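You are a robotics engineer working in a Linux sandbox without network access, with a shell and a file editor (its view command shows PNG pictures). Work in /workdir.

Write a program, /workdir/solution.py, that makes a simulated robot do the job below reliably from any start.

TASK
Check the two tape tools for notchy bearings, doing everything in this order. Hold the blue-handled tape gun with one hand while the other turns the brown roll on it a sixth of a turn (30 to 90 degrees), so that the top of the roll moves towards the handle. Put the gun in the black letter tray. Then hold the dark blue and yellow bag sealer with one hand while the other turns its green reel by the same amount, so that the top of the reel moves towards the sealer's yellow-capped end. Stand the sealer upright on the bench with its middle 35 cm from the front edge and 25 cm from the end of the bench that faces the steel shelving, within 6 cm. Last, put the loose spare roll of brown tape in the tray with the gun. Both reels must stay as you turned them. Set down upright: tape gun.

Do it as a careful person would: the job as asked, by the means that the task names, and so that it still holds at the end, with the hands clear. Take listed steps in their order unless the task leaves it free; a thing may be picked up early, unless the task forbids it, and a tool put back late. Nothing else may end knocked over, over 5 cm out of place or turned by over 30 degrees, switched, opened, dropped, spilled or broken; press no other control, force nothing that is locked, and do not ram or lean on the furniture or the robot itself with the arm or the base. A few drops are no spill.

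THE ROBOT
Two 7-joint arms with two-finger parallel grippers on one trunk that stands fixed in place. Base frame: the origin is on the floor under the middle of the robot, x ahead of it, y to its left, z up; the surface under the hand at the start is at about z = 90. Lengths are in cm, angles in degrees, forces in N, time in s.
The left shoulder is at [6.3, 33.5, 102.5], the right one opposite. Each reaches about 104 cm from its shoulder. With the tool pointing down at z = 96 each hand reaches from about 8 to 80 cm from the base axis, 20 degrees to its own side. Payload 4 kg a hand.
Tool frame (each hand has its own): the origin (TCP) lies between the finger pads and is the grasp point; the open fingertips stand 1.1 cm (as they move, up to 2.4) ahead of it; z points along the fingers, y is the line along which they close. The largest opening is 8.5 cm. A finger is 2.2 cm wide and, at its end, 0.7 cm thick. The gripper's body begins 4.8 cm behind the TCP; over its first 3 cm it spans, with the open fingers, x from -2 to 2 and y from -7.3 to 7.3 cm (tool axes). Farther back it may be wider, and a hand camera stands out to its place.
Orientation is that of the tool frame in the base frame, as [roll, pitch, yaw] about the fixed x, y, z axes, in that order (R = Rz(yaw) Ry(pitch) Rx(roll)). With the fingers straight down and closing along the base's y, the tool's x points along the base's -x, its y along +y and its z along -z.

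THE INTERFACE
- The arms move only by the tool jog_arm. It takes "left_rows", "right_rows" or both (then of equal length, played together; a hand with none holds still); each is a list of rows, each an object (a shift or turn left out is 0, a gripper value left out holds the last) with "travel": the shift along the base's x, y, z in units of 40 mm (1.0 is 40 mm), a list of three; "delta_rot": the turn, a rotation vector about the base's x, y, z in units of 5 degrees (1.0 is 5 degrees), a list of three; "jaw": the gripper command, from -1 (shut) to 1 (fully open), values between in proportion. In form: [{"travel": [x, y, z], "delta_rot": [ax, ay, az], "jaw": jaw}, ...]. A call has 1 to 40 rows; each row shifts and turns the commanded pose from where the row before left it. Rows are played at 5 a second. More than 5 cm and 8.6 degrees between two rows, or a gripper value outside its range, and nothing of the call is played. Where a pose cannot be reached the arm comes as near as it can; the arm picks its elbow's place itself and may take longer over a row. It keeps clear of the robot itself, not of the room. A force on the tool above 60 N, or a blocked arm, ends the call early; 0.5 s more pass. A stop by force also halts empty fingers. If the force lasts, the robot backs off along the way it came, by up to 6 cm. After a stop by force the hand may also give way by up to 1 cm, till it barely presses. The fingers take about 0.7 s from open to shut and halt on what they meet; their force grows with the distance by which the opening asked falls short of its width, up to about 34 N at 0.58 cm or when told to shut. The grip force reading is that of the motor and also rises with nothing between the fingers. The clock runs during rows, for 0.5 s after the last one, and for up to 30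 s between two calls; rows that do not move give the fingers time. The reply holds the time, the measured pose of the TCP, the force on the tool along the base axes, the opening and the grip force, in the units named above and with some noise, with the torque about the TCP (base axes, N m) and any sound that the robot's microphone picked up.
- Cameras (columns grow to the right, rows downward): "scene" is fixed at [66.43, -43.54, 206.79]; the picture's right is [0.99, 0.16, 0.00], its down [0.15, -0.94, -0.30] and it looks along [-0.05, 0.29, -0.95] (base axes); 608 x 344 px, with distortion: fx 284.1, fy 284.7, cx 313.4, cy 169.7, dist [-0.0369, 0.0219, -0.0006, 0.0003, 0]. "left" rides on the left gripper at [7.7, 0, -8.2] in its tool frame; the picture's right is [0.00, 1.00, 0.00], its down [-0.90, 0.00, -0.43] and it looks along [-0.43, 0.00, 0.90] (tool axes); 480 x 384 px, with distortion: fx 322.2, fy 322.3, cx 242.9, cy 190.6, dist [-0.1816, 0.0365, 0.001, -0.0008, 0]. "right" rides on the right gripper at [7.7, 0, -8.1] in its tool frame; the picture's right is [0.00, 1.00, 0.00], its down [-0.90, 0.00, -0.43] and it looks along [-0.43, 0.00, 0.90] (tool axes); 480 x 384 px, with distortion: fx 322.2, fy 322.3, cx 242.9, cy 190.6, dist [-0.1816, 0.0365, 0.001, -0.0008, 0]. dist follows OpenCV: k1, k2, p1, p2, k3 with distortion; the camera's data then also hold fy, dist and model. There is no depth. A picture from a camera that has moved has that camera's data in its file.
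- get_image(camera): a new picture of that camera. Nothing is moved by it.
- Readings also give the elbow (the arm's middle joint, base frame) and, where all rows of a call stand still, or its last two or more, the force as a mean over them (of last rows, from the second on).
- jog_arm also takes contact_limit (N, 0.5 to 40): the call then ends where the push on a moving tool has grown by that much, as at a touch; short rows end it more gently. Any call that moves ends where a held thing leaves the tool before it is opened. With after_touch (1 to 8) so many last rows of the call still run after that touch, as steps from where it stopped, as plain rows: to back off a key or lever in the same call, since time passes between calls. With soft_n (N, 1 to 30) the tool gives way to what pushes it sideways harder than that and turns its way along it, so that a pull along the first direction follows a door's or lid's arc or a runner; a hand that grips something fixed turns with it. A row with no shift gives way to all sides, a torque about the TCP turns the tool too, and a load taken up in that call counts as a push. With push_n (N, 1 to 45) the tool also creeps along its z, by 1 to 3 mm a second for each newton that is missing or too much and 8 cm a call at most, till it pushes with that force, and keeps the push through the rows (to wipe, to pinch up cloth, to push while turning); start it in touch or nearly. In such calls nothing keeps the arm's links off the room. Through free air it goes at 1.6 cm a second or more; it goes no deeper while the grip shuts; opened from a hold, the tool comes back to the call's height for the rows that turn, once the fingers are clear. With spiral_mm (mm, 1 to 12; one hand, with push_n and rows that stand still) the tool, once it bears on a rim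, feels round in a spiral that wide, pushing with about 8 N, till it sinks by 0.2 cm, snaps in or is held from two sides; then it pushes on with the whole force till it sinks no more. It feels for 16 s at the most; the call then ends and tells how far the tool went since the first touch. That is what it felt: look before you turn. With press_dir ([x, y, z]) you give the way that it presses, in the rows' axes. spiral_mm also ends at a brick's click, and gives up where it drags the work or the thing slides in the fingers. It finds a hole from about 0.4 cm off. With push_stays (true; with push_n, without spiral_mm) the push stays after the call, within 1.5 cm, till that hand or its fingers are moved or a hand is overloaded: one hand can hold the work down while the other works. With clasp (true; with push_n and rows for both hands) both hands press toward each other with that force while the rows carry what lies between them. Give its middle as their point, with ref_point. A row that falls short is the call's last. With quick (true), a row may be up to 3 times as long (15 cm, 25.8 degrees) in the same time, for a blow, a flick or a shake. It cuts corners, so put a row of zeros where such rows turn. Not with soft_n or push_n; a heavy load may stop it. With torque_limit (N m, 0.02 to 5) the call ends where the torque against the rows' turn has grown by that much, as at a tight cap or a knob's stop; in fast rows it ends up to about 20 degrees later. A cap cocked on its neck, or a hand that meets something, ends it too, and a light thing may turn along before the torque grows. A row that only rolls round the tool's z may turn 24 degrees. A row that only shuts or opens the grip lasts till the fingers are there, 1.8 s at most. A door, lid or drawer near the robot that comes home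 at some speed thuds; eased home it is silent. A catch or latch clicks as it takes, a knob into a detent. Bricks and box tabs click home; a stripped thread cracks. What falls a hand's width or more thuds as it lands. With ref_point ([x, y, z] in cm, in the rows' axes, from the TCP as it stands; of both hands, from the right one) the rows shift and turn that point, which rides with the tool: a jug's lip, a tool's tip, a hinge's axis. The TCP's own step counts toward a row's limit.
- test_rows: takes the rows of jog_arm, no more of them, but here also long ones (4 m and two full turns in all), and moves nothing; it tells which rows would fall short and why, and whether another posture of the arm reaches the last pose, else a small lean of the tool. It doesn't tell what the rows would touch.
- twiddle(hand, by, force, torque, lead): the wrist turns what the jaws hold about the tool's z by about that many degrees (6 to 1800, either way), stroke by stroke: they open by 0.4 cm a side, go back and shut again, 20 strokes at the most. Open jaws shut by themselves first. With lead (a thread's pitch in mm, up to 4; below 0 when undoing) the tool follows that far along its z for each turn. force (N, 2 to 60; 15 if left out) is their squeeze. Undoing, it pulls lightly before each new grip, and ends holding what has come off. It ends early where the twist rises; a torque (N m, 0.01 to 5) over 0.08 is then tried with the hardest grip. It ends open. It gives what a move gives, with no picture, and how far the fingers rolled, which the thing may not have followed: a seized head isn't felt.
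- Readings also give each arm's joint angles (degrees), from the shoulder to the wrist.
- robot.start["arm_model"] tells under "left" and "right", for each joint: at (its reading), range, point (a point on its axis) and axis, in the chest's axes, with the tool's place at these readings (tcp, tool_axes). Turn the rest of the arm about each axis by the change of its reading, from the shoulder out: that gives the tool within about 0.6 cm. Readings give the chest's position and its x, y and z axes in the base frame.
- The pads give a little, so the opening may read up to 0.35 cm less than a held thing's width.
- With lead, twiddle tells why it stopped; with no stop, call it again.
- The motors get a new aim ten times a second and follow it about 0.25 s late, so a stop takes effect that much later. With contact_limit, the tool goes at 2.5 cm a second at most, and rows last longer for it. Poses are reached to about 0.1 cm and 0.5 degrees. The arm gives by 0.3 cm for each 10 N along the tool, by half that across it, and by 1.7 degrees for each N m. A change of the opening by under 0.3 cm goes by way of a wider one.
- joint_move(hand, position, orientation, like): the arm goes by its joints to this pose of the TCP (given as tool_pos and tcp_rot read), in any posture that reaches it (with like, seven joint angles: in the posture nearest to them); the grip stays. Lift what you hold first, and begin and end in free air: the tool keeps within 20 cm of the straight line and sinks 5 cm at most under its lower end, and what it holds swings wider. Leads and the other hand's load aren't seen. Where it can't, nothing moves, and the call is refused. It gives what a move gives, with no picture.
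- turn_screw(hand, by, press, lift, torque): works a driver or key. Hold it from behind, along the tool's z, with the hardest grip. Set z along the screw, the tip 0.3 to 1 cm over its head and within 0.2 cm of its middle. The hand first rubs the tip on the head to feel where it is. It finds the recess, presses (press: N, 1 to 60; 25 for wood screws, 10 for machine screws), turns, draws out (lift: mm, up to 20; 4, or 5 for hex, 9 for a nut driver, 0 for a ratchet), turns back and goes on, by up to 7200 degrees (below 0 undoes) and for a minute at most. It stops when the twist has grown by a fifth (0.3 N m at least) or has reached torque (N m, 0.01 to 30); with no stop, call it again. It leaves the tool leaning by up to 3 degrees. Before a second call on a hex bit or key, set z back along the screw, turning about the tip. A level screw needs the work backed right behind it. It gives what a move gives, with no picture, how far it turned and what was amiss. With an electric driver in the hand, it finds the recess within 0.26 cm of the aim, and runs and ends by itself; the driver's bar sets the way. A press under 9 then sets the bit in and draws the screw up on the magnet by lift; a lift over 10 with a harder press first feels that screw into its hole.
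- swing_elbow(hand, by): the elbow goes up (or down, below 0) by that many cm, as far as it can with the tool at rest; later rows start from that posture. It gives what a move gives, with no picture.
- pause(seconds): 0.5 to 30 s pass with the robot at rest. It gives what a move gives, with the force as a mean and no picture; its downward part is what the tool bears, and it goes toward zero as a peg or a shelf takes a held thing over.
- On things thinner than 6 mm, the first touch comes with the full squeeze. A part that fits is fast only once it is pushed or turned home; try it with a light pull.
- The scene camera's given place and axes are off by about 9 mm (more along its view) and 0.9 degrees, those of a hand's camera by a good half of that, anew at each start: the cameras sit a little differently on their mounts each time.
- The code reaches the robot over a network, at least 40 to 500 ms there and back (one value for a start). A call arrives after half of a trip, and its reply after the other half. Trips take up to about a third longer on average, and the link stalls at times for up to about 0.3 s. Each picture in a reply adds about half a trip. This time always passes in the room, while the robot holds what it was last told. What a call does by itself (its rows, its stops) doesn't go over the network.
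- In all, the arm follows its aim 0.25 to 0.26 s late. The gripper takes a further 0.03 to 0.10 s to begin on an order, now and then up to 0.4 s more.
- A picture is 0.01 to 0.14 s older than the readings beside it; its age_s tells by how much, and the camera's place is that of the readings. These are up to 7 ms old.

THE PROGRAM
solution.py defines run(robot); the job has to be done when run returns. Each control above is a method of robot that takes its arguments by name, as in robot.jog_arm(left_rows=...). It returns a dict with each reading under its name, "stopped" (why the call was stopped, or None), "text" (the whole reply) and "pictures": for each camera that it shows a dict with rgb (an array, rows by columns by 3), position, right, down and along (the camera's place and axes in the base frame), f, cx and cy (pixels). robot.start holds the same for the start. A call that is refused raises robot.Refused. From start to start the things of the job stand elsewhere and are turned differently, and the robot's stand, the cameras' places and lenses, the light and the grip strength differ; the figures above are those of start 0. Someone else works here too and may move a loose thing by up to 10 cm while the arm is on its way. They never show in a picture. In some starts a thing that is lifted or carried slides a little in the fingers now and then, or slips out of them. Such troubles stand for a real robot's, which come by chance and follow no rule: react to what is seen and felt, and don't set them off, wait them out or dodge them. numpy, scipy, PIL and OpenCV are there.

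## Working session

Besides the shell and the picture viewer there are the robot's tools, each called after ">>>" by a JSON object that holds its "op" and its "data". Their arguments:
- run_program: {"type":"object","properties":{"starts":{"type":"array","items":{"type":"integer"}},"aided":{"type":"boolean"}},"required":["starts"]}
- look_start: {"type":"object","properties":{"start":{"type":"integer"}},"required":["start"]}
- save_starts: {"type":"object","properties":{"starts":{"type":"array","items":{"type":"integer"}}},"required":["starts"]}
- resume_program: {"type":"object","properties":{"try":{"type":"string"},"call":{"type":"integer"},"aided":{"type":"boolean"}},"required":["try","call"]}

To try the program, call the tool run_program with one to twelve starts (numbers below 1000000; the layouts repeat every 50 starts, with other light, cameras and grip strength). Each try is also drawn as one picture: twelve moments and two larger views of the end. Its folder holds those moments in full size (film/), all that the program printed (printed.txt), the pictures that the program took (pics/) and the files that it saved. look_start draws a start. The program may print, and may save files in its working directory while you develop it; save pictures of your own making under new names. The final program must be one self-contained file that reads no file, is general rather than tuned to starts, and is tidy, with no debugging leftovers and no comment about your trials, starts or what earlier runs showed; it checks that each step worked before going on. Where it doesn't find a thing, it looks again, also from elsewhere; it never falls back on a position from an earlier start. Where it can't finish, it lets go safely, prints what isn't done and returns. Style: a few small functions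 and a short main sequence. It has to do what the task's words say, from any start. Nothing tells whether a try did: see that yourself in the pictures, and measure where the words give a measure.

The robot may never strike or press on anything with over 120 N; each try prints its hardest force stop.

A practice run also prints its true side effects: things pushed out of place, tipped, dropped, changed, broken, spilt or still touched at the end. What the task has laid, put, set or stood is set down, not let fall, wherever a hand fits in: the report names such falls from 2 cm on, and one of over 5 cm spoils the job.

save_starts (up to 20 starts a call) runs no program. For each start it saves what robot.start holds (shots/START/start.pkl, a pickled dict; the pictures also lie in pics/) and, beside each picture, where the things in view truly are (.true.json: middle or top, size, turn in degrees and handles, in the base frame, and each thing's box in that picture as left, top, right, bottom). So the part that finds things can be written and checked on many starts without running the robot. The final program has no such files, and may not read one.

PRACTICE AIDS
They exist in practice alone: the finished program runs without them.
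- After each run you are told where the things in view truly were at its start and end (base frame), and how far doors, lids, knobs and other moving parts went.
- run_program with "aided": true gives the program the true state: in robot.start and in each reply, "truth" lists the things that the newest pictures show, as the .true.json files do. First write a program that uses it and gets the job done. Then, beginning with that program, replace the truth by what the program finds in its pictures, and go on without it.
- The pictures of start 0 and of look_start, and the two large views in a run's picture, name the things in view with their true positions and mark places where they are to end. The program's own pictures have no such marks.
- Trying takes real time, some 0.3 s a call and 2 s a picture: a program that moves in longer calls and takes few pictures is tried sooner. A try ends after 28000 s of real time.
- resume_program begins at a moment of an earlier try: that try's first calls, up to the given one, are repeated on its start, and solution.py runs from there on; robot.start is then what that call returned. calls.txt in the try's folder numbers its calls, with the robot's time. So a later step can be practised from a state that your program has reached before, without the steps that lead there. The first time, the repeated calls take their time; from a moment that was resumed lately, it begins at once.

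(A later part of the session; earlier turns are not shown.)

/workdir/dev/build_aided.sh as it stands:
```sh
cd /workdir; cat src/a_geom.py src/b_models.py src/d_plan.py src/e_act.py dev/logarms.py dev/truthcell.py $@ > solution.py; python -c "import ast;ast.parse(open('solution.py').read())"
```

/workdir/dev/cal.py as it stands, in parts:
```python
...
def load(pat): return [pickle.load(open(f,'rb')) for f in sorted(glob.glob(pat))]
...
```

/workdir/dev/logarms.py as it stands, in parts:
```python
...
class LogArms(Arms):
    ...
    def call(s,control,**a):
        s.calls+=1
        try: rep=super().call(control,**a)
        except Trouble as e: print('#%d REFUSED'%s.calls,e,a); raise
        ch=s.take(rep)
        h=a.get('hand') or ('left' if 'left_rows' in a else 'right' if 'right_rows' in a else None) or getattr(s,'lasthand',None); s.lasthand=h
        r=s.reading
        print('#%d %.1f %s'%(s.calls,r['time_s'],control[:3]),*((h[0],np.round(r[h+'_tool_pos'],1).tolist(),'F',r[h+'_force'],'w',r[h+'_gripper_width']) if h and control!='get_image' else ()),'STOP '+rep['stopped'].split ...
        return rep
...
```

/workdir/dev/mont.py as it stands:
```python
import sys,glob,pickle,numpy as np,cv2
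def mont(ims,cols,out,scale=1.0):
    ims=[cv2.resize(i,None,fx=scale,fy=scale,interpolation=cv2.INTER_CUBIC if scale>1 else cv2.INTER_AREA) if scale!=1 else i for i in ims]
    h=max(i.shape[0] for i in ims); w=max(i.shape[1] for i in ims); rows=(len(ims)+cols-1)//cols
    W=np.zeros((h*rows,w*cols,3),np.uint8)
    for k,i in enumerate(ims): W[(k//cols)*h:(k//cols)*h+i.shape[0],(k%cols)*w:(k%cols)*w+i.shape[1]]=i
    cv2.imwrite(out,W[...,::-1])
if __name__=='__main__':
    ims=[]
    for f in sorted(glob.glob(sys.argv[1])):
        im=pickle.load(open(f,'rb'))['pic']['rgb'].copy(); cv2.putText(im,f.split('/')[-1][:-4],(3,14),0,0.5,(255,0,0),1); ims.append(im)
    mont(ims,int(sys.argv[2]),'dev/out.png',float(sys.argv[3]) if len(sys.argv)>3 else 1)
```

>>> {"op": "run_program", "data": {"starts": [0,1,13], "aided": true}}

```text
start 0: the program ran to its end; ended at 499 s after 318 calls; force stops 0; side effects: none; picture: runs/011_start0/film.png
truly, at the start (base frame, cm): tape gun middle [58.2, -10.5, 97.5], turned -2.0 degrees; tape gun reel middle [58.1, -2.2, 100.2], turned to 0.0 degrees (shut 0.0, open 360.0); card tray top [82.0, 2.0, 90.4], turned -90.0 degrees; bag neck sealer middle [48.9, 30.1, 97.7], turned 108.0 degrees; sealer tape reel middle [40.3, 27.2, 99.5], turned to -0.0 degrees (shut 0.0, open 360.0); packing bench end top [78.5, -33.5, 90.0], turned -90.0 degrees; parcel tape roll middle [42.4, -15.6, 92.4], turned -178.0 degrees; returns card tray middle [82.0, 2.0, 93.2], turned -90.0 degrees
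truly, at the end (base frame, cm): tape gun middle [83.9, 0.7, 97.9], turned -50.0 degrees; tape gun reel middle [90.1, 6.3, 100.6], turned to 72.9 degrees (shut 0.0, open 360.0); card tray top [82.0, 2.0, 90.4], turned -90.0 degrees; bag neck sealer middle [70.0, -30.1, 97.7], turned 105.0 degrees; sealer tape reel middle [61.1, -32.4, 99.5], turned to 59.7 degrees (shut 0.0, open 360.0); packing bench end top [78.5, -33.5, 90.0], turned -90.0 degrees; parcel tape roll middle [73.9, 5.6, 92.8], turned 180.0 degrees; returns card tray middle [82.0, 2.0, 93.2], turned -90.0 degrees; sealer tape arm middle [74.9, -28.8, 97.2], turned to -0.0 degrees (shut 0.0, open 20.0)
truly, parts that move: tape gun reel turns from 0 (shut) to 360 (open) degrees: 0 at the start, -0.2 to 72.9 on the way, 72.9 at the end; sealer tape reel turns from 0 (shut) to 360 (open) degrees: -0 at the start, -1.4 to 60.3 on the way, 59.7 at the end; sealer tape arm turns from 0 (shut) to 20 (open) degrees: -0 at the start, -0 to -0 on the way, -0 at the end; tape gun roller turns from 0 (shut) to 360 (open) degrees: -4.3 at the start, -6.6 to 28.2 on the way, -6.6 at the end
he tool's z of=[210.0, -220.0]
#292 464.8 jog l [54.8, -10.7, 94.0] F [-0.3, 0.0, 0.5] w 2.0  left joints allow a turn about the tool's z of=[210.0, -220.0]
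#293 467.5 jog l [54.8, -10.5, 103.3] F [-0.8, 0.0, -1.9] w 2.0  >>parcel t [57.8, -7.4, 101.7] y168.0 t0 left joints allow a turn about the tool's z of=[210.0, -210.0]
#294 467.5 get 
#295 469.6 jog l [60.9, -6.2, 103.1] F [0.0, -0.3, -1.4] w 2.0  >>parcel t [63.7, -2.8, 101.5] y172.0 t0 left joints allow a turn about the tool's z of=[200.0, -210.0]
#296 470.8 pau l [60.9, -6.2, 103.1] F [0.1, -0.5, -1.3] w 2.0 
#297 470.8 get 
#298 472.6 jog l [65.4, -2.8, 103.2] F [0.3, -0.7, -1.9] w 2.0  >>parcel t [68.1, 0.7, 101.6] y175.0 t0 left joints allow a turn about the tool's z of=[190.0, -200.0]
#299 473.9 pau l [65.5, -2.8, 103.2] F [0.6, -0.6, -1.9] w 2.0 
#300 473.9 get 
#301 476.6 jog l [71.5, 2.0, 96.5] F [0.0, -0.2, -1.4] w 2.0  >>parcel t [73.8, 5.7, 94.9] y180.0 t1 left joints allow a turn about the tool's z of=[190.0, -210.0]
#302 477.8 pau l [71.5, 2.0, 96.5] F [-0.2, 0.1, -1.7] w 2.0 
#303 477.8 get 
#304 480.2 jog l [71.6, 1.9, 94.4] F [0.0, -0.4, 0.8] w 2.0 STOP  the force on the tool changed by as much as was asked; the  >>parcel t [73.9, 5.6, 92.9] y180.0 t1 left joints allow a turn about the tool's z of=[200.0, -210.0]
#305 481.5 jog l [71.6, 1.8, 94.4] F [0.0, -0.2, -0.7] w 4.24  left joints allow a turn about the tool's z of=[200.0, -210.0]
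#306 482.9 jog l [71.7, 1.6, 99.1] F [0.3, -0.2, -0.4] w 4.24  left joints allow a turn about the tool's z of=[190.0, -200.0]
#307 484.4 jog l [67.7, 4.5, 108.9] F [-0.3, -0.5, -0.3] w 4.24  left joints allow a turn about the tool's z of=[190.0, -200.0]
LOOK spare roll Carry left 4.6 1.7 [74.   5.8 90.4]
#308 485.7 jog l [67.7, 4.4, 108.8] F [0.6, 0.1, -0.4] w 8.53  left joints allow a turn about the tool's z of=[190.0, -200.0]
#309 487.0 jog l [64.8, 5.6, 117.9] F [0.1, -0.3, -0.7] w 8.53  left joints allow a turn about the tool's z of=[180.0, -190.0]
#310 488.2 joi l [66.8, 9.5, 118.0] F [0.4, 0.2, 0.1] w 8.53 
#311 489.4 jog l [68.6, 8.4, 110.9] F [-0.4, 0.9, 0.4] w 8.53  left joints allow a turn about the tool's z of=[180.0, -200.0]
#312 489.4 get 
#313 491.0 jog l [66.7, 9.3, 117.8] F [-0.4, -0.3, 0.3] w 8.53  left joints allow a turn about the tool's z of=[180.0, -200.0]
#314 493.8 joi l [47.0, 23.1, 132.0] F [1.0, 0.2, 0.2] w 8.53 
#315 497.9 joi r [47.0, -23.0, 132.0] F [-0.4, -0.3, 0.2] w 8.51 
#316 497.9 get 
#317 497.9 get 
#318 497.9 get

start 1: the program ran to its end; ended at 384 s after 248 calls; force stops 0; side effects: none; picture: runs/011_start1/film.png
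truly, at the start (base frame, cm): tape gun middle [53.8, -16.0, 97.5], turned 4.0 degrees; tape gun reel middle [52.9, -7.8, 100.2], turned to 0.0 degrees (shut 0.0, open 360.0); card tray top [80.6, 3.6, 90.4], turned 163.0 degrees; bag neck sealer middle [51.1, 23.1, 97.7], turned 143.0 degrees; sealer tape reel middle [45.6, 15.9, 99.5], turned to -0.0 degrees (shut 0.0, open 360.0); packing bench end top [78.5, -33.5, 90.0], turned -90.0 degrees; parcel tape roll middle [53.5, 3.9, 92.4], turned 105.0 degrees; returns card tray middle [80.6, 3.6, 93.2], turned 163.0 degrees; tape gun roller middle [53.5, -10.1, 91.7], turned to -0.0 degrees (shut 0.0, open 360.0)
truly, at the end (base frame, cm): tape gun middle [76.4, 7.0, 97.9], turned -27.0 degrees; tape gun reel middle [79.9, 14.5, 100.6], turned to 72.6 degrees (shut 0.0, open 360.0); card tray top [80.6, 3.6, 90.4], turned 163.0 degrees; bag neck sealer middle [70.1, -29.9, 97.7], turned 135.0 degrees; sealer tape reel middle [63.6, -36.3, 99.5], turned to 60.9 degrees (shut 0.0, open 360.0); packing bench end top [78.5, -33.5, 90.0], turned -90.0 degrees; parcel tape roll middle [82.4, -7.2, 92.8], turned 103.0 degrees; returns card tray middle [80.6, 3.6, 93.2], turned 163.0 degrees; sealer tape arm middle [73.7, -26.3, 97.2], turned to -0.0 degrees (shut 0.0, open 20.0)
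truly, parts that move: tape gun reel turns from 0 (shut) to 360 (open) degrees: 0 at the start, -0.3 to 72.6 on the way, 72.6 at the end; sealer tape reel turns from 0 (shut) to 360 (open) degrees: -0 at the start, -2.8 to 64.2 on the way, 60.9 at the end; tape gun roller turns from 0 (shut) to 360 (open) degrees: -0 at the start, -5.3 to 25.2 on the way, -2.3 at the end; sealer tape arm turns from 0 (shut) to 20 (open) degrees: -0 at the start, -0 to -0 on the way, -0 at the end
w a turn about the tool's z of=[190.0, -250.0]
#221 344.2 get 
#222 347.0 jog r [60.0, 5.3, 101.4] F [-0.4, -0.4, -2.7] w 2.05  >>parcel t [61.3, 1.2, 99.9] y105.0 t1 right joints allow a turn about the tool's z of=[180.0, -230.0]
#223 348.2 pau r [60.0, 5.3, 101.4] F [0.1, 0.4, -1.5] w 2.05 
#224 348.2 get 
#225 350.4 jog r [67.7, 2.2, 103.1] F [0.1, 0.5, -1.9] w 1.98  >>parcel t [69.0, -2.0, 101.6] y104.0 t1 right joints allow a turn about the tool's z of=[170.0, -220.0]
#226 351.6 pau r [67.8, 2.2, 103.2] F [0.2, -0.3, -1.0] w 1.98 
#227 351.6 get 
#228 353.4 jog r [73.4, 0.0, 103.2] F [-0.4, 0.0, -2.2] w 1.98  >>parcel t [74.7, -4.2, 101.6] y104.0 t1 right joints allow a turn about the tool's z of=[170.0, -200.0]
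#229 354.7 pau r [73.4, -0.0, 103.2] F [-0.7, 0.1, -0.5] w 1.98 
#230 354.7 get 
#231 357.4 jog r [81.3, -3.0, 96.4] F [-0.3, -0.6, -1.9] w 1.98  >>parcel t [82.5, -7.2, 94.9] y103.0 t1 right joints allow a turn about the tool's z of=[170.0, -190.0]
#232 358.7 pau r [81.3, -3.0, 96.4] F [-0.2, 0.3, -1.7] w 1.98 
#233 358.7 get 
#234 361.2 jog r [81.2, -2.9, 94.4] F [0.3, 0.1, 0.9] w 2.03 STOP  the force on the tool changed by as much as was asked; the  >>parcel t [82.5, -7.2, 92.9] y103.0 t1 right joints allow a turn about the tool's z of=[170.0, -190.0]
#235 362.5 jog r [81.2, -3.0, 94.4] F [-0.1, 0.4, -0.1] w 4.25  right joints allow a turn about the tool's z of=[170.0, -190.0]
#236 364.6 jog r [81.4, -2.9, 99.0] F [0.1, 0.7, 0.2] w 4.25  right joints allow a turn about the tool's z of=[170.0, -190.0]
#237 366.4 jog r [74.9, -4.8, 108.9] F [0.4, -0.7, -0.5] w 4.25  right joints allow a turn about the tool's z of=[170.0, -190.0]
LOOK spare roll Carry right 8.1 1.7 [82.5 -7.4 90.4]
#238 367.7 jog r [74.9, -4.8, 109.0] F [-1.3, -0.2, -0.2] w 8.52  right joints allow a turn about the tool's z of=[170.0, -190.0]
#239 369.2 jog r [65.7, -9.0, 118.0] F [1.0, 0.7, 0.4] w 8.52  right joints allow a turn about the tool's z of=[170.0, -200.0]
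#240 371.2 joi r [67.2, -12.3, 118.1] F [-0.1, 0.3, 0.5] w 8.52 
#241 373.3 jog r [71.8, -10.6, 110.7] F [0.2, -0.1, 0.0] w 8.52  right joints allow a turn about the tool's z of=[180.0, -200.0]
#242 373.3 get 
#243 377.6 joi l [47.0, 23.0, 132.0] F [0.3, -0.3, 0.2] w 8.52 
#244 379.0 jog r [67.2, -12.2, 117.9] F [-0.4, 0.3, -0.5] w 8.52  right joints allow a turn about the tool's z of=[180.0, -190.0]
#245 382.5 joi r [47.0, -23.0, 131.9] F [-0.2, -0.6, -0.2] w 8.52 
#246 382.5 get 
#247 382.5 get 
#248 382.5 get

start 13: the program ran to its end; ended at 396 s after 289 calls; force stops 0; side effects: none; picture: runs/011_start13/film.png
truly, at the start (base frame, cm): tape gun middle [69.8, -22.7, 97.5], turned 22.0 degrees; tape gun reel middle [66.4, -15.1, 100.2], turned to 0.0 degrees (shut 0.0, open 360.0); card tray top [84.6, 24.3, 90.4], turned -7.0 degrees; bag neck sealer middle [51.9, 21.3, 97.7], turned 156.0 degrees; sealer tape reel middle [48.2, 12.9, 99.5], turned to -0.0 degrees (shut 0.0, open 360.0); packing bench end top [83.5, -28.5, 90.0], turned -90.0 degrees; parcel tape roll middle [47.1, -4.9, 92.4], turned 64.0 degrees; returns card tray middle [84.6, 24.3, 93.2], turned -7.0 degrees
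truly, at the end (base frame, cm): tape gun middle [83.7, 26.6, 97.9], turned -47.0 degrees; tape gun reel middle [89.5, 32.6, 100.6], turned to 72.6 degrees (shut 0.0, open 360.0); card tray top [84.6, 24.3, 90.4], turned -7.0 degrees; bag neck sealer middle [75.0, -25.0, 97.7], turned 150.0 degrees; sealer tape reel middle [70.4, -32.8, 99.5], turned to 62.4 degrees (shut 0.0, open 360.0); packing bench end top [83.5, -28.5, 90.0], turned -90.0 degrees; parcel tape roll middle [84.9, 15.9, 92.8], turned 52.0 degrees; returns card tray middle [84.6, 24.3, 93.2], turned -7.0 degrees
truly, parts that move: tape gun reel turns from 0 (shut) to 360 (open) degrees: 0 at the start, -0.2 to 72.6 on the way, 72.6 at the end; sealer tape reel turns from 0 (shut) to 360 (open) degrees: -0 at the start, -0.5 to 64.8 on the way, 62.4 at the end; sealer tape arm turns from 0 (shut) to 20 (open) degrees: -0 at the start, -0 to -0 on the way, -0 at the end; tape gun roller turns from 0 (shut) to 360 (open) degrees: -0 at the start, -72 to 43.8 on the way, -72 at the end
] F [0.0, 0.4, -1.9] w 2.07 
#262 360.1 get 
#263 362.2 jog l [63.4, 1.7, 103.2] F [0.8, -0.2, -1.0] w 1.97  >>parcel t [66.0, 5.2, 101.6] y58.0 t4 left joints allow a turn about the tool's z of=[200.0, -210.0]
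#264 363.2 pau l [63.4, 1.7, 103.1] F [-0.3, 0.4, -1.3] w 1.97 
#265 363.2 get 
#266 364.9 jog l [70.9, 6.2, 103.2] F [-0.1, -1.1, -1.6] w 1.97  >>parcel t [73.6, 9.7, 101.6] y56.0 t4 left joints allow a turn about the tool's z of=[190.0, -210.0]
#267 366.0 pau l [70.8, 6.2, 103.2] F [0.8, 0.5, -0.9] w 1.97 
#268 366.0 get 
#269 367.6 jog l [76.4, 9.5, 103.2] F [-0.2, 0.0, -1.2] w 1.97  >>parcel t [79.3, 12.9, 101.6] y55.0 t4 left joints allow a turn about the tool's z of=[170.0, -210.0]
#270 368.7 pau l [76.4, 9.5, 103.2] F [-0.6, 0.1, -1.2] w 1.97 
#271 368.7 get 
#272 370.3 jog l [82.0, 12.6, 103.2] F [0.6, -0.1, -0.4] w 1.97  >>parcel t [84.9, 15.8, 101.6] y52.0 t4 left joints allow a turn about the tool's z of=[150.0, -200.0]
#273 371.4 pau l [82.0, 12.6, 103.2] F [0.1, 0.1, -1.4] w 1.97 
#274 371.4 get 
#275 376.9 jog l [82.0, 12.6, 94.7] F [-1.1, -0.5, 0.6] w 1.97 STOP  the force on the tool changed by as much as was asked; the  >>parcel t [84.9, 16.0, 93.2] y53.0 t4 left joints allow a turn about the tool's z of=[160.0, -210.0]
#276 378.0 jog l [82.0, 12.6, 94.7] F [0.0, -0.6, -0.2] w 4.2  >>parcel t [84.9, 15.9, 92.8] y52.0 t0 left joints allow a turn about the tool's z of=[160.0, -210.0]
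#277 379.2 jog l [82.0, 12.6, 99.2] F [-0.2, -1.2, -1.4] w 4.2  left joints allow a turn about the tool's z of=[160.0, -210.0]
#278 380.8 jog l [77.5, 15.5, 109.1] F [0.4, 0.4, 1.2] w 4.2  left joints allow a turn about the tool's z of=[160.0, -210.0]
LOOK spare roll Carry left 8.4 1.7 [84.9 16.2 90.4]
#279 381.9 jog l [77.5, 15.4, 109.0] F [-0.1, 0.0, -0.3] w 8.47  left joints allow a turn about the tool's z of=[160.0, -210.0]
#280 383.5 jog l [67.8, 17.2, 118.1] F [0.4, 0.3, 0.4] w 8.47  left joints allow a turn about the tool's z of=[160.0, -210.0]
#281 385.0 joi l [68.0, 21.0, 118.0] F [0.2, 0.4, -0.9] w 8.47 
#282 386.4 jog l [73.0, 20.6, 110.6] F [-0.1, -0.1, 0.0] w 8.47  left joints allow a turn about the tool's z of=[150.0, -220.0]
#283 386.4 get 
#284 387.6 jog l [68.0, 21.0, 117.9] F [0.1, 0.5, -0.3] w 8.47  left joints allow a turn about the tool's z of=[150.0, -220.0]
#285 391.4 joi l [47.0, 23.0, 132.0] F [-0.2, -0.5, 0.0] w 8.47 
#286 395.4 joi r [47.0, -23.0, 132.0] F [0.2, -0.2, -0.9] w 8.54 
#287 395.4 get 
#288 395.4 get 
#289 395.4 get
```

```bash
cd /workdir && sed -i "s/not k.startswith(('left_','right_','chest','stopped','taken'))/not k.startswith(('left','right','chest','stopped','taken'))/" dev/logarms.py
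sed 's/ \(left\|right\) joints allow.*//' runs/011_start0/printed.txt | sed -n '14,125p' | cut -c1-170; grep -h "Looking\|LOOK\|REFUS\|heard" runs/011_*/printed.txt | cut -c1-150
```

```text
#13 33.6 get 
#14 38.1 jog r [57.9, -8.6, 101.6] F [-0.6, 0.2, -0.7] w 8.53 
#15 38.1 get 
#16 41.2 jog r [58.0, -8.6, 96.9] F [-1.0, -0.8, 0.2] w 8.53 
#17 43.1 jog r [57.9, -8.6, 97.1] F [-2.9, 0.0, 3.5] w 5.69 
#18 46.1 joi l [58.9, 10.2, 117.9] F [0.4, 0.3, 0.1] w 8.52 
#19 47.4 jog l [58.8, 10.0, 109.0] F [0.3, 1.1, -0.4] w 8.52 
#20 47.4 get 
#21 49.5 jog l [58.8, 9.9, 109.0] F [-0.2, 0.1, 0.3] w 0.01 
#22 53.0 jog l [58.9, 6.7, 103.0] F [-0.1, 0.3, -0.7] w 0.01 
#23 54.2 pau l [58.9, 6.7, 103.0] F [-0.4, -0.2, 0.7] w 0.01 
#24 58.3 jog l [58.7, 4.1, 102.4] F [0.6, 0.6, 0.1] w 0.01 STOP  the force on the tool changed by as much as was asked; the 
#25 59.5 pau l [58.7, 4.1, 102.4] F [0.9, 0.4, -0.7] w 0.01 
   reel push 0.2 drag 2.0
#26 60.6 jog l [58.7, 3.9, 102.4] F [-1.0, 2.8, 1.1] w 0.01 
#27 61.9 pau l [58.7, 3.9, 102.4] F [-0.7, 2.5, 2.3] w 0.01 
   reel push 3.0 drag 0.9
#28 63.0 jog l [58.7, 3.8, 102.4] F [-0.6, 3.8, 0.9] w 0.01 
#29 64.2 pau l [58.7, 3.8, 102.4] F [-0.1, 2.4, 0.8] w 0.01  >>tape gun [58.3, -10.8, 97.5] y-1.0 t0
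   reel push 2.5 drag 0.6
#30 65.3 jog l [58.8, 3.8, 102.4] F [-0.7, 4.7, 3.0] w 0.01 
#31 66.6 pau l [58.8, 3.8, 102.4] F [-1.5, 5.9, 2.5] w 0.01 
   reel push 6.3 drag 1.3
#32 67.8 jog l [58.8, 3.6, 102.4] F [-1.6, 7.6, 5.1] w 0.01 
#33 69.0 pau l [58.8, 3.6, 102.3] F [-1.0, 8.7, 5.2] w 0.01 
   reel push 9.8 drag 2.1
#34 70.6 jog l [58.9, 3.5, 102.4] F [-0.3, 8.9, -1.4] w 0.01 
#35 71.8 pau l [58.9, 3.5, 102.4] F [0.0, 8.2, -0.5] w 0.01 
   reel push 7.2 drag 4.6
#36 72.7 jog l [58.9, 3.4, 102.4] F [-0.4, 9.3, -0.9] w 0.01  >>tape gun [58.4, -11.1, 97.6] y-2.0 t0
#37 74.0 pau l [58.9, 3.4, 102.4] F [0.6, 10.1, -0.1] w 0.01  >>tape gun reel now 0.4
   reel push 9.1 drag 5.0
#38 74.9 jog l [58.9, 3.4, 102.4] F [0.1, 10.5, 0.2] w 0.01 
#39 76.2 pau l [58.9, 3.4, 102.4] F [-0.2, 9.8, -1.3] w 0.01 
   reel push 8.3 drag 5.9
#40 77.3 jog l [58.9, 3.2, 102.4] F [0.3, 11.3, 1.3] w 0.01 
#41 78.5 pau l [58.9, 3.2, 102.4] F [-0.1, 10.6, 0.7] w 0.01 
   reel push 9.8 drag 4.4
#42 80.0 jog l [59.0, 3.0, 102.8] F [-0.3, 12.9, 0.9] w 0.01  >>tape gun reel now 6.8
#43 81.2 pau l [59.0, 3.0, 102.8] F [-0.8, 11.8, 1.3] w 0.01  >>tape gun reel now 7.2
   reel push 10.4 drag 6.0
#44 82.2 jog l [58.9, 3.0, 102.8] F [0.4, 14.7, 2.6] w 0.01  >>tape gun [58.5, -11.4, 97.5] y-2.0 t0
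#45 83.4 pau l [58.9, 3.0, 102.8] F [0.3, 13.4, 3.3] w 0.01 
   reel push 12.9 drag 5.2
#46 85.0 jog l [59.0, 2.6, 103.4] F [-0.8, 15.5, 2.9] w 0.01  >>tape gun reel now 14.3
#47 86.2 pau l [59.0, 2.6, 103.4] F [-0.7, 15.0, 4.6] w 0.01  >>tape gun reel now 14.7
   reel push 14.1 drag 6.8
#48 87.7 jog l [59.0, 2.2, 104.0] F [-0.4, 12.9, 4.5] w 0.01  >>tape gun reel now 25.3
#49 89.0 pau l [59.0, 2.2, 104.1] F [-0.7, 12.6, 4.9] w 0.01  >>tape gun reel now 25.7
   reel push 12.5 drag 5.1
#50 90.5 jog l [59.0, 1.8, 104.7] F [-1.4, 12.9, 6.8] w 0.01  >>tape gun reel now 36.0
#51 91.8 pau l [59.0, 1.8, 104.7] F [-1.0, 13.5, 7.2] w 0.01 
   reel push 14.7 drag 4.0
#52 92.7 jog l [59.0, 1.8, 104.8] F [-0.3, 11.8, 5.9] w 0.01  >>tape gun reel now 36.9
#53 93.9 pau l [58.9, 1.8, 104.8] F [0.5, 12.0, 5.7] w 0.01  >>tape gun reel now 37.3
   reel push 12.6 drag 4.1
#54 94.8 jog l [58.9, 1.8, 104.8] F [-0.3, 13.0, 5.8] w 0.01 
#55 96.0 pau l [58.9, 1.8, 104.8] F [-0.9, 12.3, 5.9] w 0.01 
   reel push 12.9 drag 4.1
#56 97.0 jog l [58.9, 1.8, 104.8] F [-1.1, 11.0, 5.1] w 0.01  >>tape gun reel now 37.7
#57 98.2 pau l [58.9, 1.8, 104.8] F [0.6, 11.4, 5.9] w 0.01 
   reel push 12.2 drag 3.5
#58 99.7 jog l [58.9, 1.3, 105.3] F [1.5, 8.7, 4.7] w 0.01  >>tape gun reel now 47.2
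#59 101.0 pau l [58.9, 1.3, 105.3] F [0.3, 8.8, 5.6] w 0.01  >>tape gun reel now 47.6
   reel push 9.7 drag 3.3
#60 102.5 jog l [58.9, 0.8, 105.8] F [0.2, 7.7, 6.9] w 0.01  >>tape gun [58.5, -11.1, 97.5] y-2.0 t0 >>tape gun reel now 59.0
#61 103.7 pau l [58.9, 0.8, 105.8] F [-1.5, 7.1, 6.4] w 0.01  >>tape gun reel now 59.9
   reel push 8.8 drag 3.1
#62 104.7 jog l [58.9, 0.8, 105.8] F [0.8, 7.7, 7.8] w 0.01 
#63 105.9 pau l [58.9, 0.8, 105.8] F [0.0, 6.1, 8.1] w 0.01 
   reel push 9.7 drag 1.1
#64 107.4 jog l [58.9, 0.1, 106.1] F [2.2, 5.7, 7.8] w 0.01  >>tape gun reel now 71.2
#65 108.7 pau l [58.8, 0.1, 106.1] F [0.4, 5.9, 8.1] w 0.01 
   reel push 9.3 drag 2.4
#66 109.5 jog l [58.8, -0.0, 106.2] F [0.6, 5.8, 8.3] w 0.01  >>tape gun reel now 72.7
#67 110.8 pau l [58.8, -0.0, 106.2] F [1.9, 6.2, 9.0] w 0.01 
   reel push 10.3 drag 3.0
#68 112.5 jog l [58.6, 0.7, 107.7] F [-0.1, 0.1, 1.4] w 0.01  >>tape gun [58.4, -10.5, 97.5] y-1.0 t0
#69 113.8 jog l [59.0, 6.0, 111.5] F [-0.3, -0.9, 0.1] w 0.01 
#70 115.6 jog l [59.0, 5.9, 111.5] F [0.4, -0.2, -0.6] w 8.51 
#71 115.6 get 
#72 117.0 jog l [58.9, 5.7, 117.9] F [0.7, 0.2, -0.6] w 8.51 
#73 120.1 joi l [33.0, 47.0, 122.0] F [-0.1, -0.4, 0.2] w 8.51 
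#74 121.4 jog r [57.9, -8.7, 97.1] F [-0.6, 0.3, 1.0] w 8.52 
#75 122.8 jog r [57.8, -8.7, 101.5] F [-0.3, 0.1, -0.2] w 8.52 
#76 124.2 jog r [57.8, -11.7, 109.1] F [0.0, -1.3, -0.2] w 8.52 
LOOK tape gun Turn right 1.0 5.65 
#77 125.5 jog r [55.8, -12.1, 117.9] F [-0.8, -0.4, -0.5] w 8.52 
#78 127.6 joi r [54.9, -19.2, 118.0] F [0.6, 0.0, -1.1] w 8.52 
#79 129.5 jog r [57.9, -19.2, 115.4] F [-0.7, -0.3, 0.9] w 8.52 
#80 129.5 get 
LOOK tape gun Carry right 7.5 5.65 [84.   0.8 90.4]
#81 131.1 jog r [54.7, -19.1, 118.1] F [1.8, 0.4, -1.5] w 8.52 
#82 142.0 joi r [58.1, -23.4, 118.0] F [-0.4, -0.5, -0.4] w 8.52 
#83 143.1 jog r [58.2, -23.2, 112.2] F [-0.1, -0.4, 1.3] w 8.52 
#84 143.1 get 
#85 144.8 jog r [57.6, -17.9, 109.4] F [-0.6, -0.4, 0.2] w 8.52 
#86 144.8 get 
#87 150.8 jog r [57.9, -8.8, 100.8] F [0.2, -0.6, 0.6] w 8.52 
#88 150.8 get 
#89 153.7 jog r [58.0, -8.6, 96.5] F [-0.2, -0.7, 0.6] w 8.52 
#90 155.5 jog r [58.0, -8.5, 96.5] F [0.4, 0.3, 0.7] w 5.63 
#91 158.2 jog r [57.9, -8.8, 105.9] F [0.5, 0.4, -4.4] w 5.63  >>tape gun [58.2, -10.8, 107.0] y-1.0 t0
#92 158.2 get 
#93 160.1 jog r [63.8, -6.2, 105.8] F [0.5, -0.5, -3.4] w 5.63  >>tape gun [63.8, -8.2, 106.8] y-12.0 t0
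#94 161.3 pau r [63.8, -6.1, 105.8] F [0.1, 0.9, -3.4] w 5.63 
#95 161.3 get 
#96 163.1 jog r [71.6, -2.9, 105.7] F [0.5, -0.1, -3.6] w 5.63  >>tape gun [71.1, -4.8, 106.8] y-25.0 t0
#97 164.4 pau r [71.6, -3.0, 105.8] F [0.7, 0.5, -4.4] w 5.63 
#98 164.4 get 
#99 166.3 jog r [77.7, -0.7, 105.7] F [-1.3, 0.7, -4.9] w 5.63  >>tape gun [76.8, -2.5, 106.8] y-36.0 t0
#100 167.5 pau r [77.7, -0.7, 105.7] F [-0.4, -0.6, -5.5] w 5.63 
LOOK tape gun Turn right 1.0 5.65 
LOOK tape gun Turn right 1.0 5.65 
LOOK tape gun Carry right 7.5 5.65 [84.   0.8 90.4]
LOOK tape gun Carry right 7.5 5.65 [84.   0.8 90.4]
LOOK bag sealer Turn left 2.3 2.1 
LOOK bag sealer Turn left 2.3 2.1 
LOOK bag sealer Carry right 4.7 2.1 [ 70. -30.  90.]
LOOK bag sealer Carry right 4.7 2.1 [ 70. -30.  90.]
LOOK spare roll Carry left 4.0 1.7 [74.   5.8 90.4]
Looking again, since the spare roll did not come to stand where it should.
LOOK spare roll Carry left 4.8 1.7 [74.   5.8 90.4]
Looking again, since the left hand did not arrive: stopped in row 9 (left hand): the held thing left the tool; the commanded pose is now the measured 
LOOK spare roll Carry left 4.6 1.7 [74.   5.8 90.4]
LOOK spare roll Carry left 4.6 1.7 [74.   5.8 90.4]
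LOOK tape gun Turn right 0.5 5.65 
LOOK tape gun Turn right 0.5 5.65 
LOOK tape gun Carry right 8.8 5.65 [76.4  7.  90.4]
LOOK tape gun Carry right 8.8 5.65 [76.4  7.  90.4]
LOOK bag sealer Turn left 0.8 2.1 
LOOK bag sealer Turn left 0.8 2.1 
LOOK bag sealer Carry right 4.1 2.1 [ 70. -30.  90.]
LOOK bag sealer Carry right 4.1 2.1 [ 70. -30.  90.]
LOOK spare roll Carry right 8.1 1.7 [82.5 -7.4 90.4]
LOOK spare roll Carry right 8.1 1.7 [82.5 -7.4 90.4]
LOOK tape gun Turn right 2.3 5.65 
LOOK tape gun Turn right 2.3 5.65 
LOOK tape gun Carry right 13.8 2.95 [ 65. -20.  90.]
LOOK tape gun Carry right 13.8 2.95 [ 65. -20.  90.]
LOOK tape gun Carry left 8.2 5.65 [83.6 26.4 90.4]
LOOK tape gun Carry left 8.2 5.65 [83.6 26.4 90.4]
LOOK bag sealer Turn left 0.1 2.1 
LOOK bag sealer Turn left 0.1 2.1 
LOOK bag sealer Carry right 3.8 2.1 [ 75. -25.  90.]
LOOK bag sealer Carry right 3.8 2.1 [ 75. -25.  90.]
LOOK spare roll Carry left 8.4 1.7 [84.9 16.2 90.4]
LOOK spare roll Carry left 8.4 1.7 [84.9 16.2 90.4]
```

View /workdir/runs/011_start1/film.png

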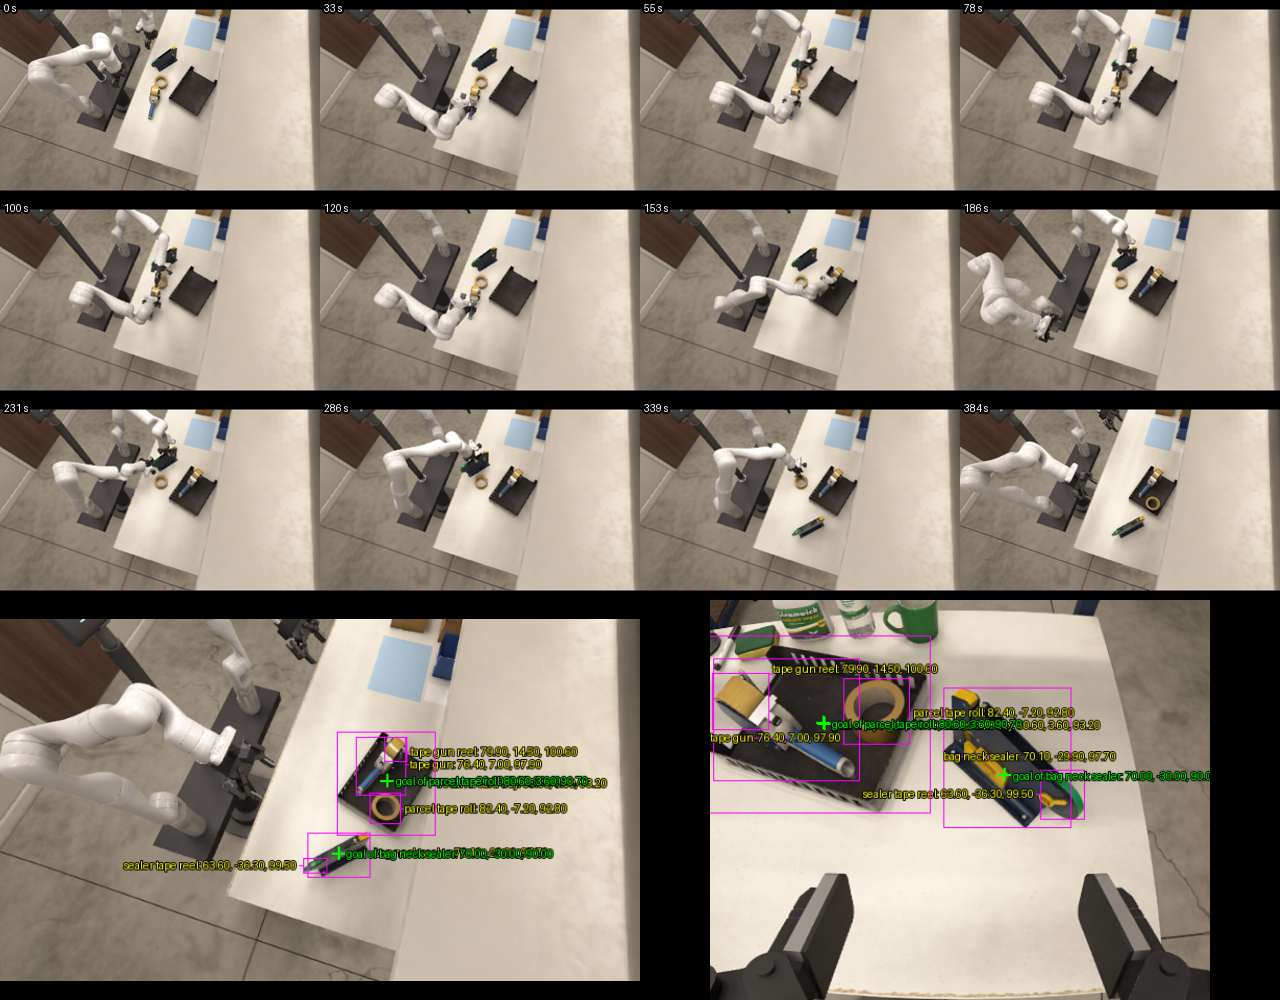

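```bash
cd /workdir && sed 's/ \(left\|right\) joints allow.*//' runs/011_start0/printed.txt | awk '/LOOK spare/{f=1} f' | grep -v "get $" | head -75 | cut -c1-190; sed 's/ \(left\|right\) joints allow.*//' runs/011_start1/printed.txt | awk '/LOOK bag sealer Turn/{f=1} f' | grep -v "get $" | head -60 | cut -c1-150
```

```text
LOOK spare roll Carry left 4.0 1.7 [74.   5.8 90.4]
#221 348.9 joi l [37.0, -12.8, 118.0] F [-0.3, -1.3, 0.6] w 8.52 
#222 350.0 jog l [36.8, -12.5, 110.2] F [-1.1, 0.5, -0.2] w 8.52 
#224 351.5 jog l [35.8, -17.4, 109.0] F [-0.8, 0.5, 0.0] w 8.52 
#225 352.8 jog l [35.8, -17.4, 109.0] F [0.5, -0.4, 0.1] w 4.21 
#227 358.6 jog l [40.3, -19.6, 98.6] F [-0.1, 0.0, 0.2] w 4.21 
#229 361.6 jog l [40.2, -19.6, 93.9] F [0.1, 0.1, 0.2] w 4.21 
#230 363.0 jog l [40.2, -19.6, 93.9] F [0.7, 0.0, -0.4] w 2.01 
#231 364.3 jog l [40.1, -19.6, 96.4] F [-0.5, 0.1, -1.8] w 2.01  >>parcel t [42.3, -15.9, 95.0] y-180.0 t1
#233 366.4 jog l [47.1, -14.5, 96.5] F [0.0, -0.2, 0.7] w 1.77  >>parcel t [49.8, -10.8, 92.4] y178.0 t0
#234 367.7 pau l [47.0, -14.5, 96.5] F [0.2, -0.1, -0.6] w 1.77 
#236 369.5 jog l [52.4, -11.5, 96.5] F [0.3, 0.6, -0.3] w 1.77  >>parcel t [55.1, -7.8, 92.4] y178.0 t0
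#237 370.9 pau l [52.4, -11.5, 96.5] F [0.6, -0.8, 0.2] w 1.77 
#239 373.3 jog l [59.2, -6.6, 103.0] F [0.1, -0.4, -0.6] w 1.67  >>parcel t [61.3, -2.9, 98.4] y-179.0 t11
#240 374.5 pau l [59.3, -6.5, 103.0] F [1.1, 0.8, -0.7] w 1.67 
#242 376.3 jog l [64.8, -2.7, 103.1] F [-0.2, 0.0, -2.4] w 1.67  >>parcel t [66.9, 0.9, 98.5] y-179.0 t11
#243 377.6 pau l [64.8, -2.7, 103.1] F [1.2, 0.3, -2.2] w 1.67 
#245 379.6 jog l [71.5, 1.8, 103.3] F [-0.1, -0.2, -1.0] w 1.67  >>parcel t [73.6, 5.5, 98.7] y-179.0 t10
#246 380.8 pau l [71.5, 1.8, 103.3] F [0.4, 0.2, -1.7] w 1.67 
#248 385.1 jog l [71.6, 1.9, 97.8] F [-1.0, -0.6, -0.7] w 1.61 STOP  the force on the tool changed by as much as was asked; the  >>parcel t [73.9, 5.7, 93.4] y-178.0 t6
#249 391.6 jog l [54.1, -10.3, 96.9] F [-1.4, -0.6, 3.3] w 1.61  >>parcel t [56.5, -6.4, 92.6] y-177.0 t2
#250 392.8 jog l [54.1, -10.2, 96.8] F [0.6, 0.1, 1.5] w 1.61 STOP  the force on the tool changed by as much as was asked; the  >>parcel t [56.6, -6.4, 92.4] y-177.0 t0
#251 394.2 jog l [54.1, -10.2, 96.8] F [-0.6, 0.5, -0.1] w 4.24 
#252 395.5 jog l [54.1, -10.2, 101.3] F [-0.8, -1.3, 0.0] w 4.24 
#253 396.9 jog l [50.8, -8.5, 109.0] F [0.1, -0.5, -1.1] w 4.24 
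Looking again, since the spare roll did not come to stand where it should.
#254 398.2 jog l [51.0, -8.4, 117.8] F [0.5, 0.1, -0.7] w 4.24 
#255 400.9 joi l [47.0, 23.1, 132.0] F [-0.9, -0.3, 0.4] w 4.24 
#256 402.2 jog l [47.0, 23.0, 132.0] F [0.1, 0.9, -0.7] w 8.53 
#257 406.3 joi r [47.0, -23.0, 132.0] F [-0.3, -0.6, 0.0] w 8.51 
#261 411.5 joi r [33.0, -47.0, 122.0] F [0.3, 0.0, 0.4] w 8.51 
LOOK spare roll Carry left 4.8 1.7 [74.   5.8 90.4]
#262 413.8 joi l [51.2, -3.8, 117.9] F [-0.1, 0.5, 0.4] w 8.53 
#263 415.0 jog l [51.3, -3.4, 110.3] F [0.4, -0.5, 0.6] w 8.53 
#265 416.5 jog l [49.9, -8.2, 109.1] F [0.8, 0.1, 0.5] w 8.53 
#266 417.8 jog l [49.9, -8.2, 109.2] F [-0.3, -0.4, 0.3] w 4.17 
#268 423.6 jog l [54.3, -10.4, 98.2] F [-0.1, 0.0, -0.4] w 4.17 
#270 426.6 jog l [54.5, -10.4, 93.9] F [-0.5, 0.5, -0.6] w 4.17 
#271 427.9 jog l [54.5, -10.4, 94.0] F [-0.7, -0.9, 0.2] w 1.99 
#272 430.4 jog l [54.4, -10.3, 100.8] F [-0.7, 0.2, 0.4] w 0.0 STOP  the held thing left the tool; the commanded pose is now the >>parcel t [58.0, -7.4, 92.4] y168.0 t0
#273 431.7 jog l [54.5, -10.2, 105.3] F [-0.6, -0.1, 0.6] w 0.0 
#274 432.8 jog l [52.8, -9.6, 108.8] F [0.1, -0.2, -1.1] w 0.0 
Looking again, since the left hand did not arrive: stopped in row 9 (left hand): the held thing left the tool; the commanded pose is now the measured one.
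#275 434.2 jog l [52.7, -9.6, 118.0] F [0.1, 0.0, -1.4] w 0.0 
#276 436.8 joi l [47.0, 23.1, 132.0] F [0.2, -0.1, 0.3] w 0.0 
#277 438.4 jog l [47.0, 23.0, 132.0] F [0.4, -0.5, 0.0] w 8.52 
#278 442.5 joi r [47.0, -23.0, 132.0] F [-0.2, 1.3, -1.1] w 8.51 
#282 447.7 joi r [33.0, -47.0, 122.0] F [0.8, 0.0, -0.1] w 8.51 
LOOK spare roll Carry left 4.6 1.7 [74.   5.8 90.4]
#283 450.4 joi l [53.5, -3.4, 118.0] F [0.0, 0.1, -0.2] w 8.52 
#284 451.7 jog l [53.5, -3.1, 110.0] F [0.2, 0.0, 0.0] w 8.52 
#286 453.2 jog l [51.0, -7.4, 109.1] F [-0.1, 0.0, 0.3] w 8.52 
#287 454.5 jog l [51.0, -7.4, 109.1] F [0.1, -0.8, 0.3] w 4.23 
#289 460.4 jog l [55.1, -10.9, 98.7] F [-0.4, 0.3, 0.1] w 4.23 
#291 463.4 jog l [54.8, -10.7, 94.0] F [-0.3, 0.8, 0.2] w 4.23 
#292 464.8 jog l [54.8, -10.7, 94.0] F [-0.3, 0.0, 0.5] w 2.0 
#293 467.5 jog l [54.8, -10.5, 103.3] F [-0.8, 0.0, -1.9] w 2.0  >>parcel t [57.8, -7.4, 101.7] y168.0 t0
#295 469.6 jog l [60.9, -6.2, 103.1] F [0.0, -0.3, -1.4] w 2.0  >>parcel t [63.7, -2.8, 101.5] y172.0 t0
#296 470.8 pau l [60.9, -6.2, 103.1] F [0.1, -0.5, -1.3] w 2.0 
#298 472.6 jog l [65.4, -2.8, 103.2] F [0.3, -0.7, -1.9] w 2.0  >>parcel t [68.1, 0.7, 101.6] y175.0 t0
#299 473.9 pau l [65.5, -2.8, 103.2] F [0.6, -0.6, -1.9] w 2.0 
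#301 476.6 jog l [71.5, 2.0, 96.5] F [0.0, -0.2, -1.4] w 2.0  >>parcel t [73.8, 5.7, 94.9] y180.0 t1
#302 477.8 pau l [71.5, 2.0, 96.5] F [-0.2, 0.1, -1.7] w 2.0 
#304 480.2 jog l [71.6, 1.9, 94.4] F [0.0, -0.4, 0.8] w 2.0 STOP  the force on the tool changed by as much as was asked; the  >>parcel t [73.9, 5.6, 92.9] y180.0 t1
#305 481.5 jog l [71.6, 1.8, 94.4] F [0.0, -0.2, -0.7] w 4.24 
#306 482.9 jog l [71.7, 1.6, 99.1] F [0.3, -0.2, -0.4] w 4.24 
#307 484.4 jog l [67.7, 4.5, 108.9] F [-0.3, -0.5, -0.3] w 4.24 
LOOK spare roll Carry left 4.6 1.7 [74.   5.8 90.4]
#308 485.7 jog l [67.7, 4.4, 108.8] F [0.6, 0.1, -0.4] w 8.53 
#309 487.0 jog l [64.8, 5.6, 117.9] F [0.1, -0.3, -0.7] w 8.53 
#310 488.2 joi l [66.8, 9.5, 118.0] F [0.4, 0.2, 0.1] w 8.53 
#311 489.4 jog l [68.6, 8.4, 110.9] F [-0.4, 0.9, 0.4] w 8.53 
#313 491.0 jog l [66.7, 9.3, 117.8] F [-0.4, -0.3, 0.3] w 8.53 
#314 493.8 joi l [47.0, 23.1, 132.0] F [1.0, 0.2, 0.2] w 8.53 
#315 497.9 joi r [47.0, -23.0, 132.0] F [-0.4, -0.3, 0.2] w 8.51 
LOOK bag sealer Turn left 0.8 2.1 
#106 176.1 joi l [50.3, 22.0, 118.0] F [-0.6, 0.5, -0.5] w 8.52 
#108 177.7 jog l [51.3, 23.5, 109.3] F [0.5, 0.3, -0.3] w 8.52 
#109 179.1 jog l [51.3, 23.5, 109.3] F [0.0, -0.8, 0.5] w 6.03 
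#111 181.5 jog l [51.8, 23.9, 106.2] F [0.3, 0.5, -0.2] w 6.03 
#113 184.4 jog l [51.8, 23.9, 101.8] F [0.3, -0.2, 0.6] w 6.03 
#114 185.7 jog l [51.8, 23.9, 101.8] F [-0.4, 1.6, 0.7] w 2.08 
#115 190.0 joi r [39.9, 5.0, 118.0] F [-0.2, 0.1, -0.2] w 8.53 
#116 191.3 jog r [40.0, 5.0, 109.1] F [-1.1, 0.1, 0.8] w 8.53 
#118 193.3 jog r [40.0, 5.0, 109.1] F [-0.4, 0.6, -0.1] w 0.01 
#119 197.1 jog r [41.1, 8.8, 102.6] F [-0.2, -1.1, -0.5] w 0.01 
#120 198.3 pau r [41.1, 8.7, 102.6] F [-0.2, -0.4, 0.7] w 0.01 
#121 201.9 jog r [42.6, 10.5, 101.8] F [0.6, 0.9, -0.1] w 0.01 STOP  the force on the tool changed by as much as was asked; the  >>sealer tape reel no
#122 203.1 pau r [42.6, 10.5, 101.8] F [-0.2, 0.6, -0.3] w 0.01 
   reel push -1.1 drag 0.9
#123 204.2 jog r [42.7, 10.6, 101.8] F [-3.1, -4.3, 1.7] w 0.01  >>sealer tape reel now -2.6
#124 205.4 pau r [42.7, 10.6, 101.8] F [-3.3, -3.0, 1.2] w 0.01 
   reel push 3.9 drag 1.2
#125 206.6 jog r [42.7, 10.6, 101.8] F [-4.0, -4.3, 1.3] w 0.01 
#126 207.8 pau r [42.7, 10.6, 101.8] F [-3.3, -4.0, 1.0] w 0.01 
   reel push 4.6 drag 1.3
#127 209.1 jog r [42.9, 10.8, 102.3] F [-3.3, -4.8, 1.2] w 0.01  >>sealer tape reel now 4.6
#128 210.3 pau r [42.9, 10.8, 102.3] F [-3.4, -5.0, 1.8] w 0.01  >>sealer tape reel now 5.2
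   reel push 5.5 drag 1.6
#129 211.7 jog r [43.0, 11.0, 102.8] F [-3.7, -4.7, 2.4] w 0.01  >>sealer tape reel now 12.5
#130 212.9 pau r [43.0, 11.0, 102.8] F [-2.5, -4.2, 2.4] w 0.01  >>sealer tape reel now 12.9
   reel push 4.6 drag 1.2
#131 214.2 jog r [43.3, 11.2, 103.4] F [-4.2, -5.3, 4.5] w 0.01  >>sealer tape reel now 22.5
#132 215.4 pau r [43.3, 11.2, 103.4] F [-4.6, -6.4, 5.0] w 0.01 
   reel push 8.5 drag 1.5
#133 216.3 jog r [43.3, 11.2, 103.4] F [-2.8, -3.7, 4.8] w 0.01 
#134 217.5 pau r [43.3, 11.2, 103.4] F [-2.5, -3.3, 3.9] w 0.01 
   reel push 4.9 drag 0.1
#135 218.9 jog r [43.5, 11.5, 103.8] F [-1.7, -3.1, 2.5] w 0.01  >>sealer tape reel now 29.6
#136 220.1 pau r [43.5, 11.5, 103.8] F [-2.6, -3.8, 2.7] w 0.01 
   reel push 4.5 drag 1.1
#137 221.0 jog r [43.5, 11.5, 103.8] F [-3.1, -4.1, 5.4] w 0.01 
#138 222.2 pau r [43.5, 11.5, 103.8] F [-3.5, -4.3, 5.6] w 0.01 
   reel push 7.1 drag 0.6
#139 223.5 jog r [43.7, 11.9, 104.3] F [-1.1, -3.8, 4.5] w 0.01  >>sealer tape reel now 38.4
#140 224.7 pau r [43.7, 11.9, 104.3] F [-1.6, -3.0, 4.7] w 0.01  >>sealer tape reel now 38.7
   reel push 4.8 drag 1.3
#141 226.0 jog r [44.0, 12.2, 104.6] F [-1.8, -1.1, 3.5] w 0.01  >>sealer tape reel now 45.7
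#142 227.2 pau r [44.0, 12.2, 104.6] F [-1.3, -2.2, 3.1] w 0.01 
   reel push 3.2 drag 0.3
#143 228.2 jog r [44.0, 12.3, 104.6] F [-2.7, -2.6, 5.1] w 0.01  >>sealer tape reel now 46.9
#144 229.4 pau r [44.0, 12.3, 104.6] F [-2.0, -2.0, 5.2] w 0.01 
   reel push 4.9 drag 1.5
#145 230.7 jog r [44.3, 12.6, 104.9] F [-0.9, -2.0, 2.6] w 0.01  >>sealer tape reel now 54.4
#146 231.9 pau r [44.3, 12.6, 104.9] F [-1.0, -2.3, 3.7] w 0.01  >>sealer tape reel now 54.7
   reel push 3.6 drag 0.5
#147 232.8 jog r [44.3, 12.7, 105.0] F [-1.9, -1.8, 5.1] w 0.01  >>sealer tape reel now 55.6
#148 234.1 pau r [44.3, 12.7, 105.0] F [-1.4, -2.9, 5.5] w 0.01 
   reel push 5.5 drag 0.9
#149 235.4 jog r [44.6, 13.0, 105.2] F [0.2, -2.4, 4.3] w 0.01  >>sealer tape reel now 62.7
#150 236.6 pau r [44.6, 13.1, 105.2] F [-1.0, -0.9, 4.4] w 0.01 
   reel push 3.7 drag 1.1
#151 237.6 jog r [44.6, 13.1, 105.2] F [-0.1, -1.3, 4.9] w 0.01  >>sealer tape reel now 64.2
#152 238.8 pau r [44.6, 13.1, 105.2] F [-1.4, -1.6, 5.5] w 0.01 
   reel push 5.0 drag 0.9
```

```bash
cd /workdir && ls runs/011_start0/*.pkl | wc -l; python - <<'E'
import sys,glob,pickle,cv2
sys.path.insert(0,'dev')
from mont import mont
fs=sorted(glob.glob('runs/011_start0/v*.pkl'))
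keep=[];prev=None
for f in fs:
    tag=f.split('_',3)[-1]
    if 'survey' in f or 'after' in f or 'before' in f: continue
    if 'held' in tag and prev==tag and 'roll' not in tag: continue
    prev=tag; keep.append(f)
ims=[]
for f in keep[:30]:
    im=pickle.load(open(f,'rb'))['pic']['rgb'].copy(); cv2.putText(im,f.split('/')[-1][:-4],(3,18),0,0.7,(255,0,0),2); ims.append(im)
mont(ims,6,'dev/out.png',0.66)
E
```

```text
66
```

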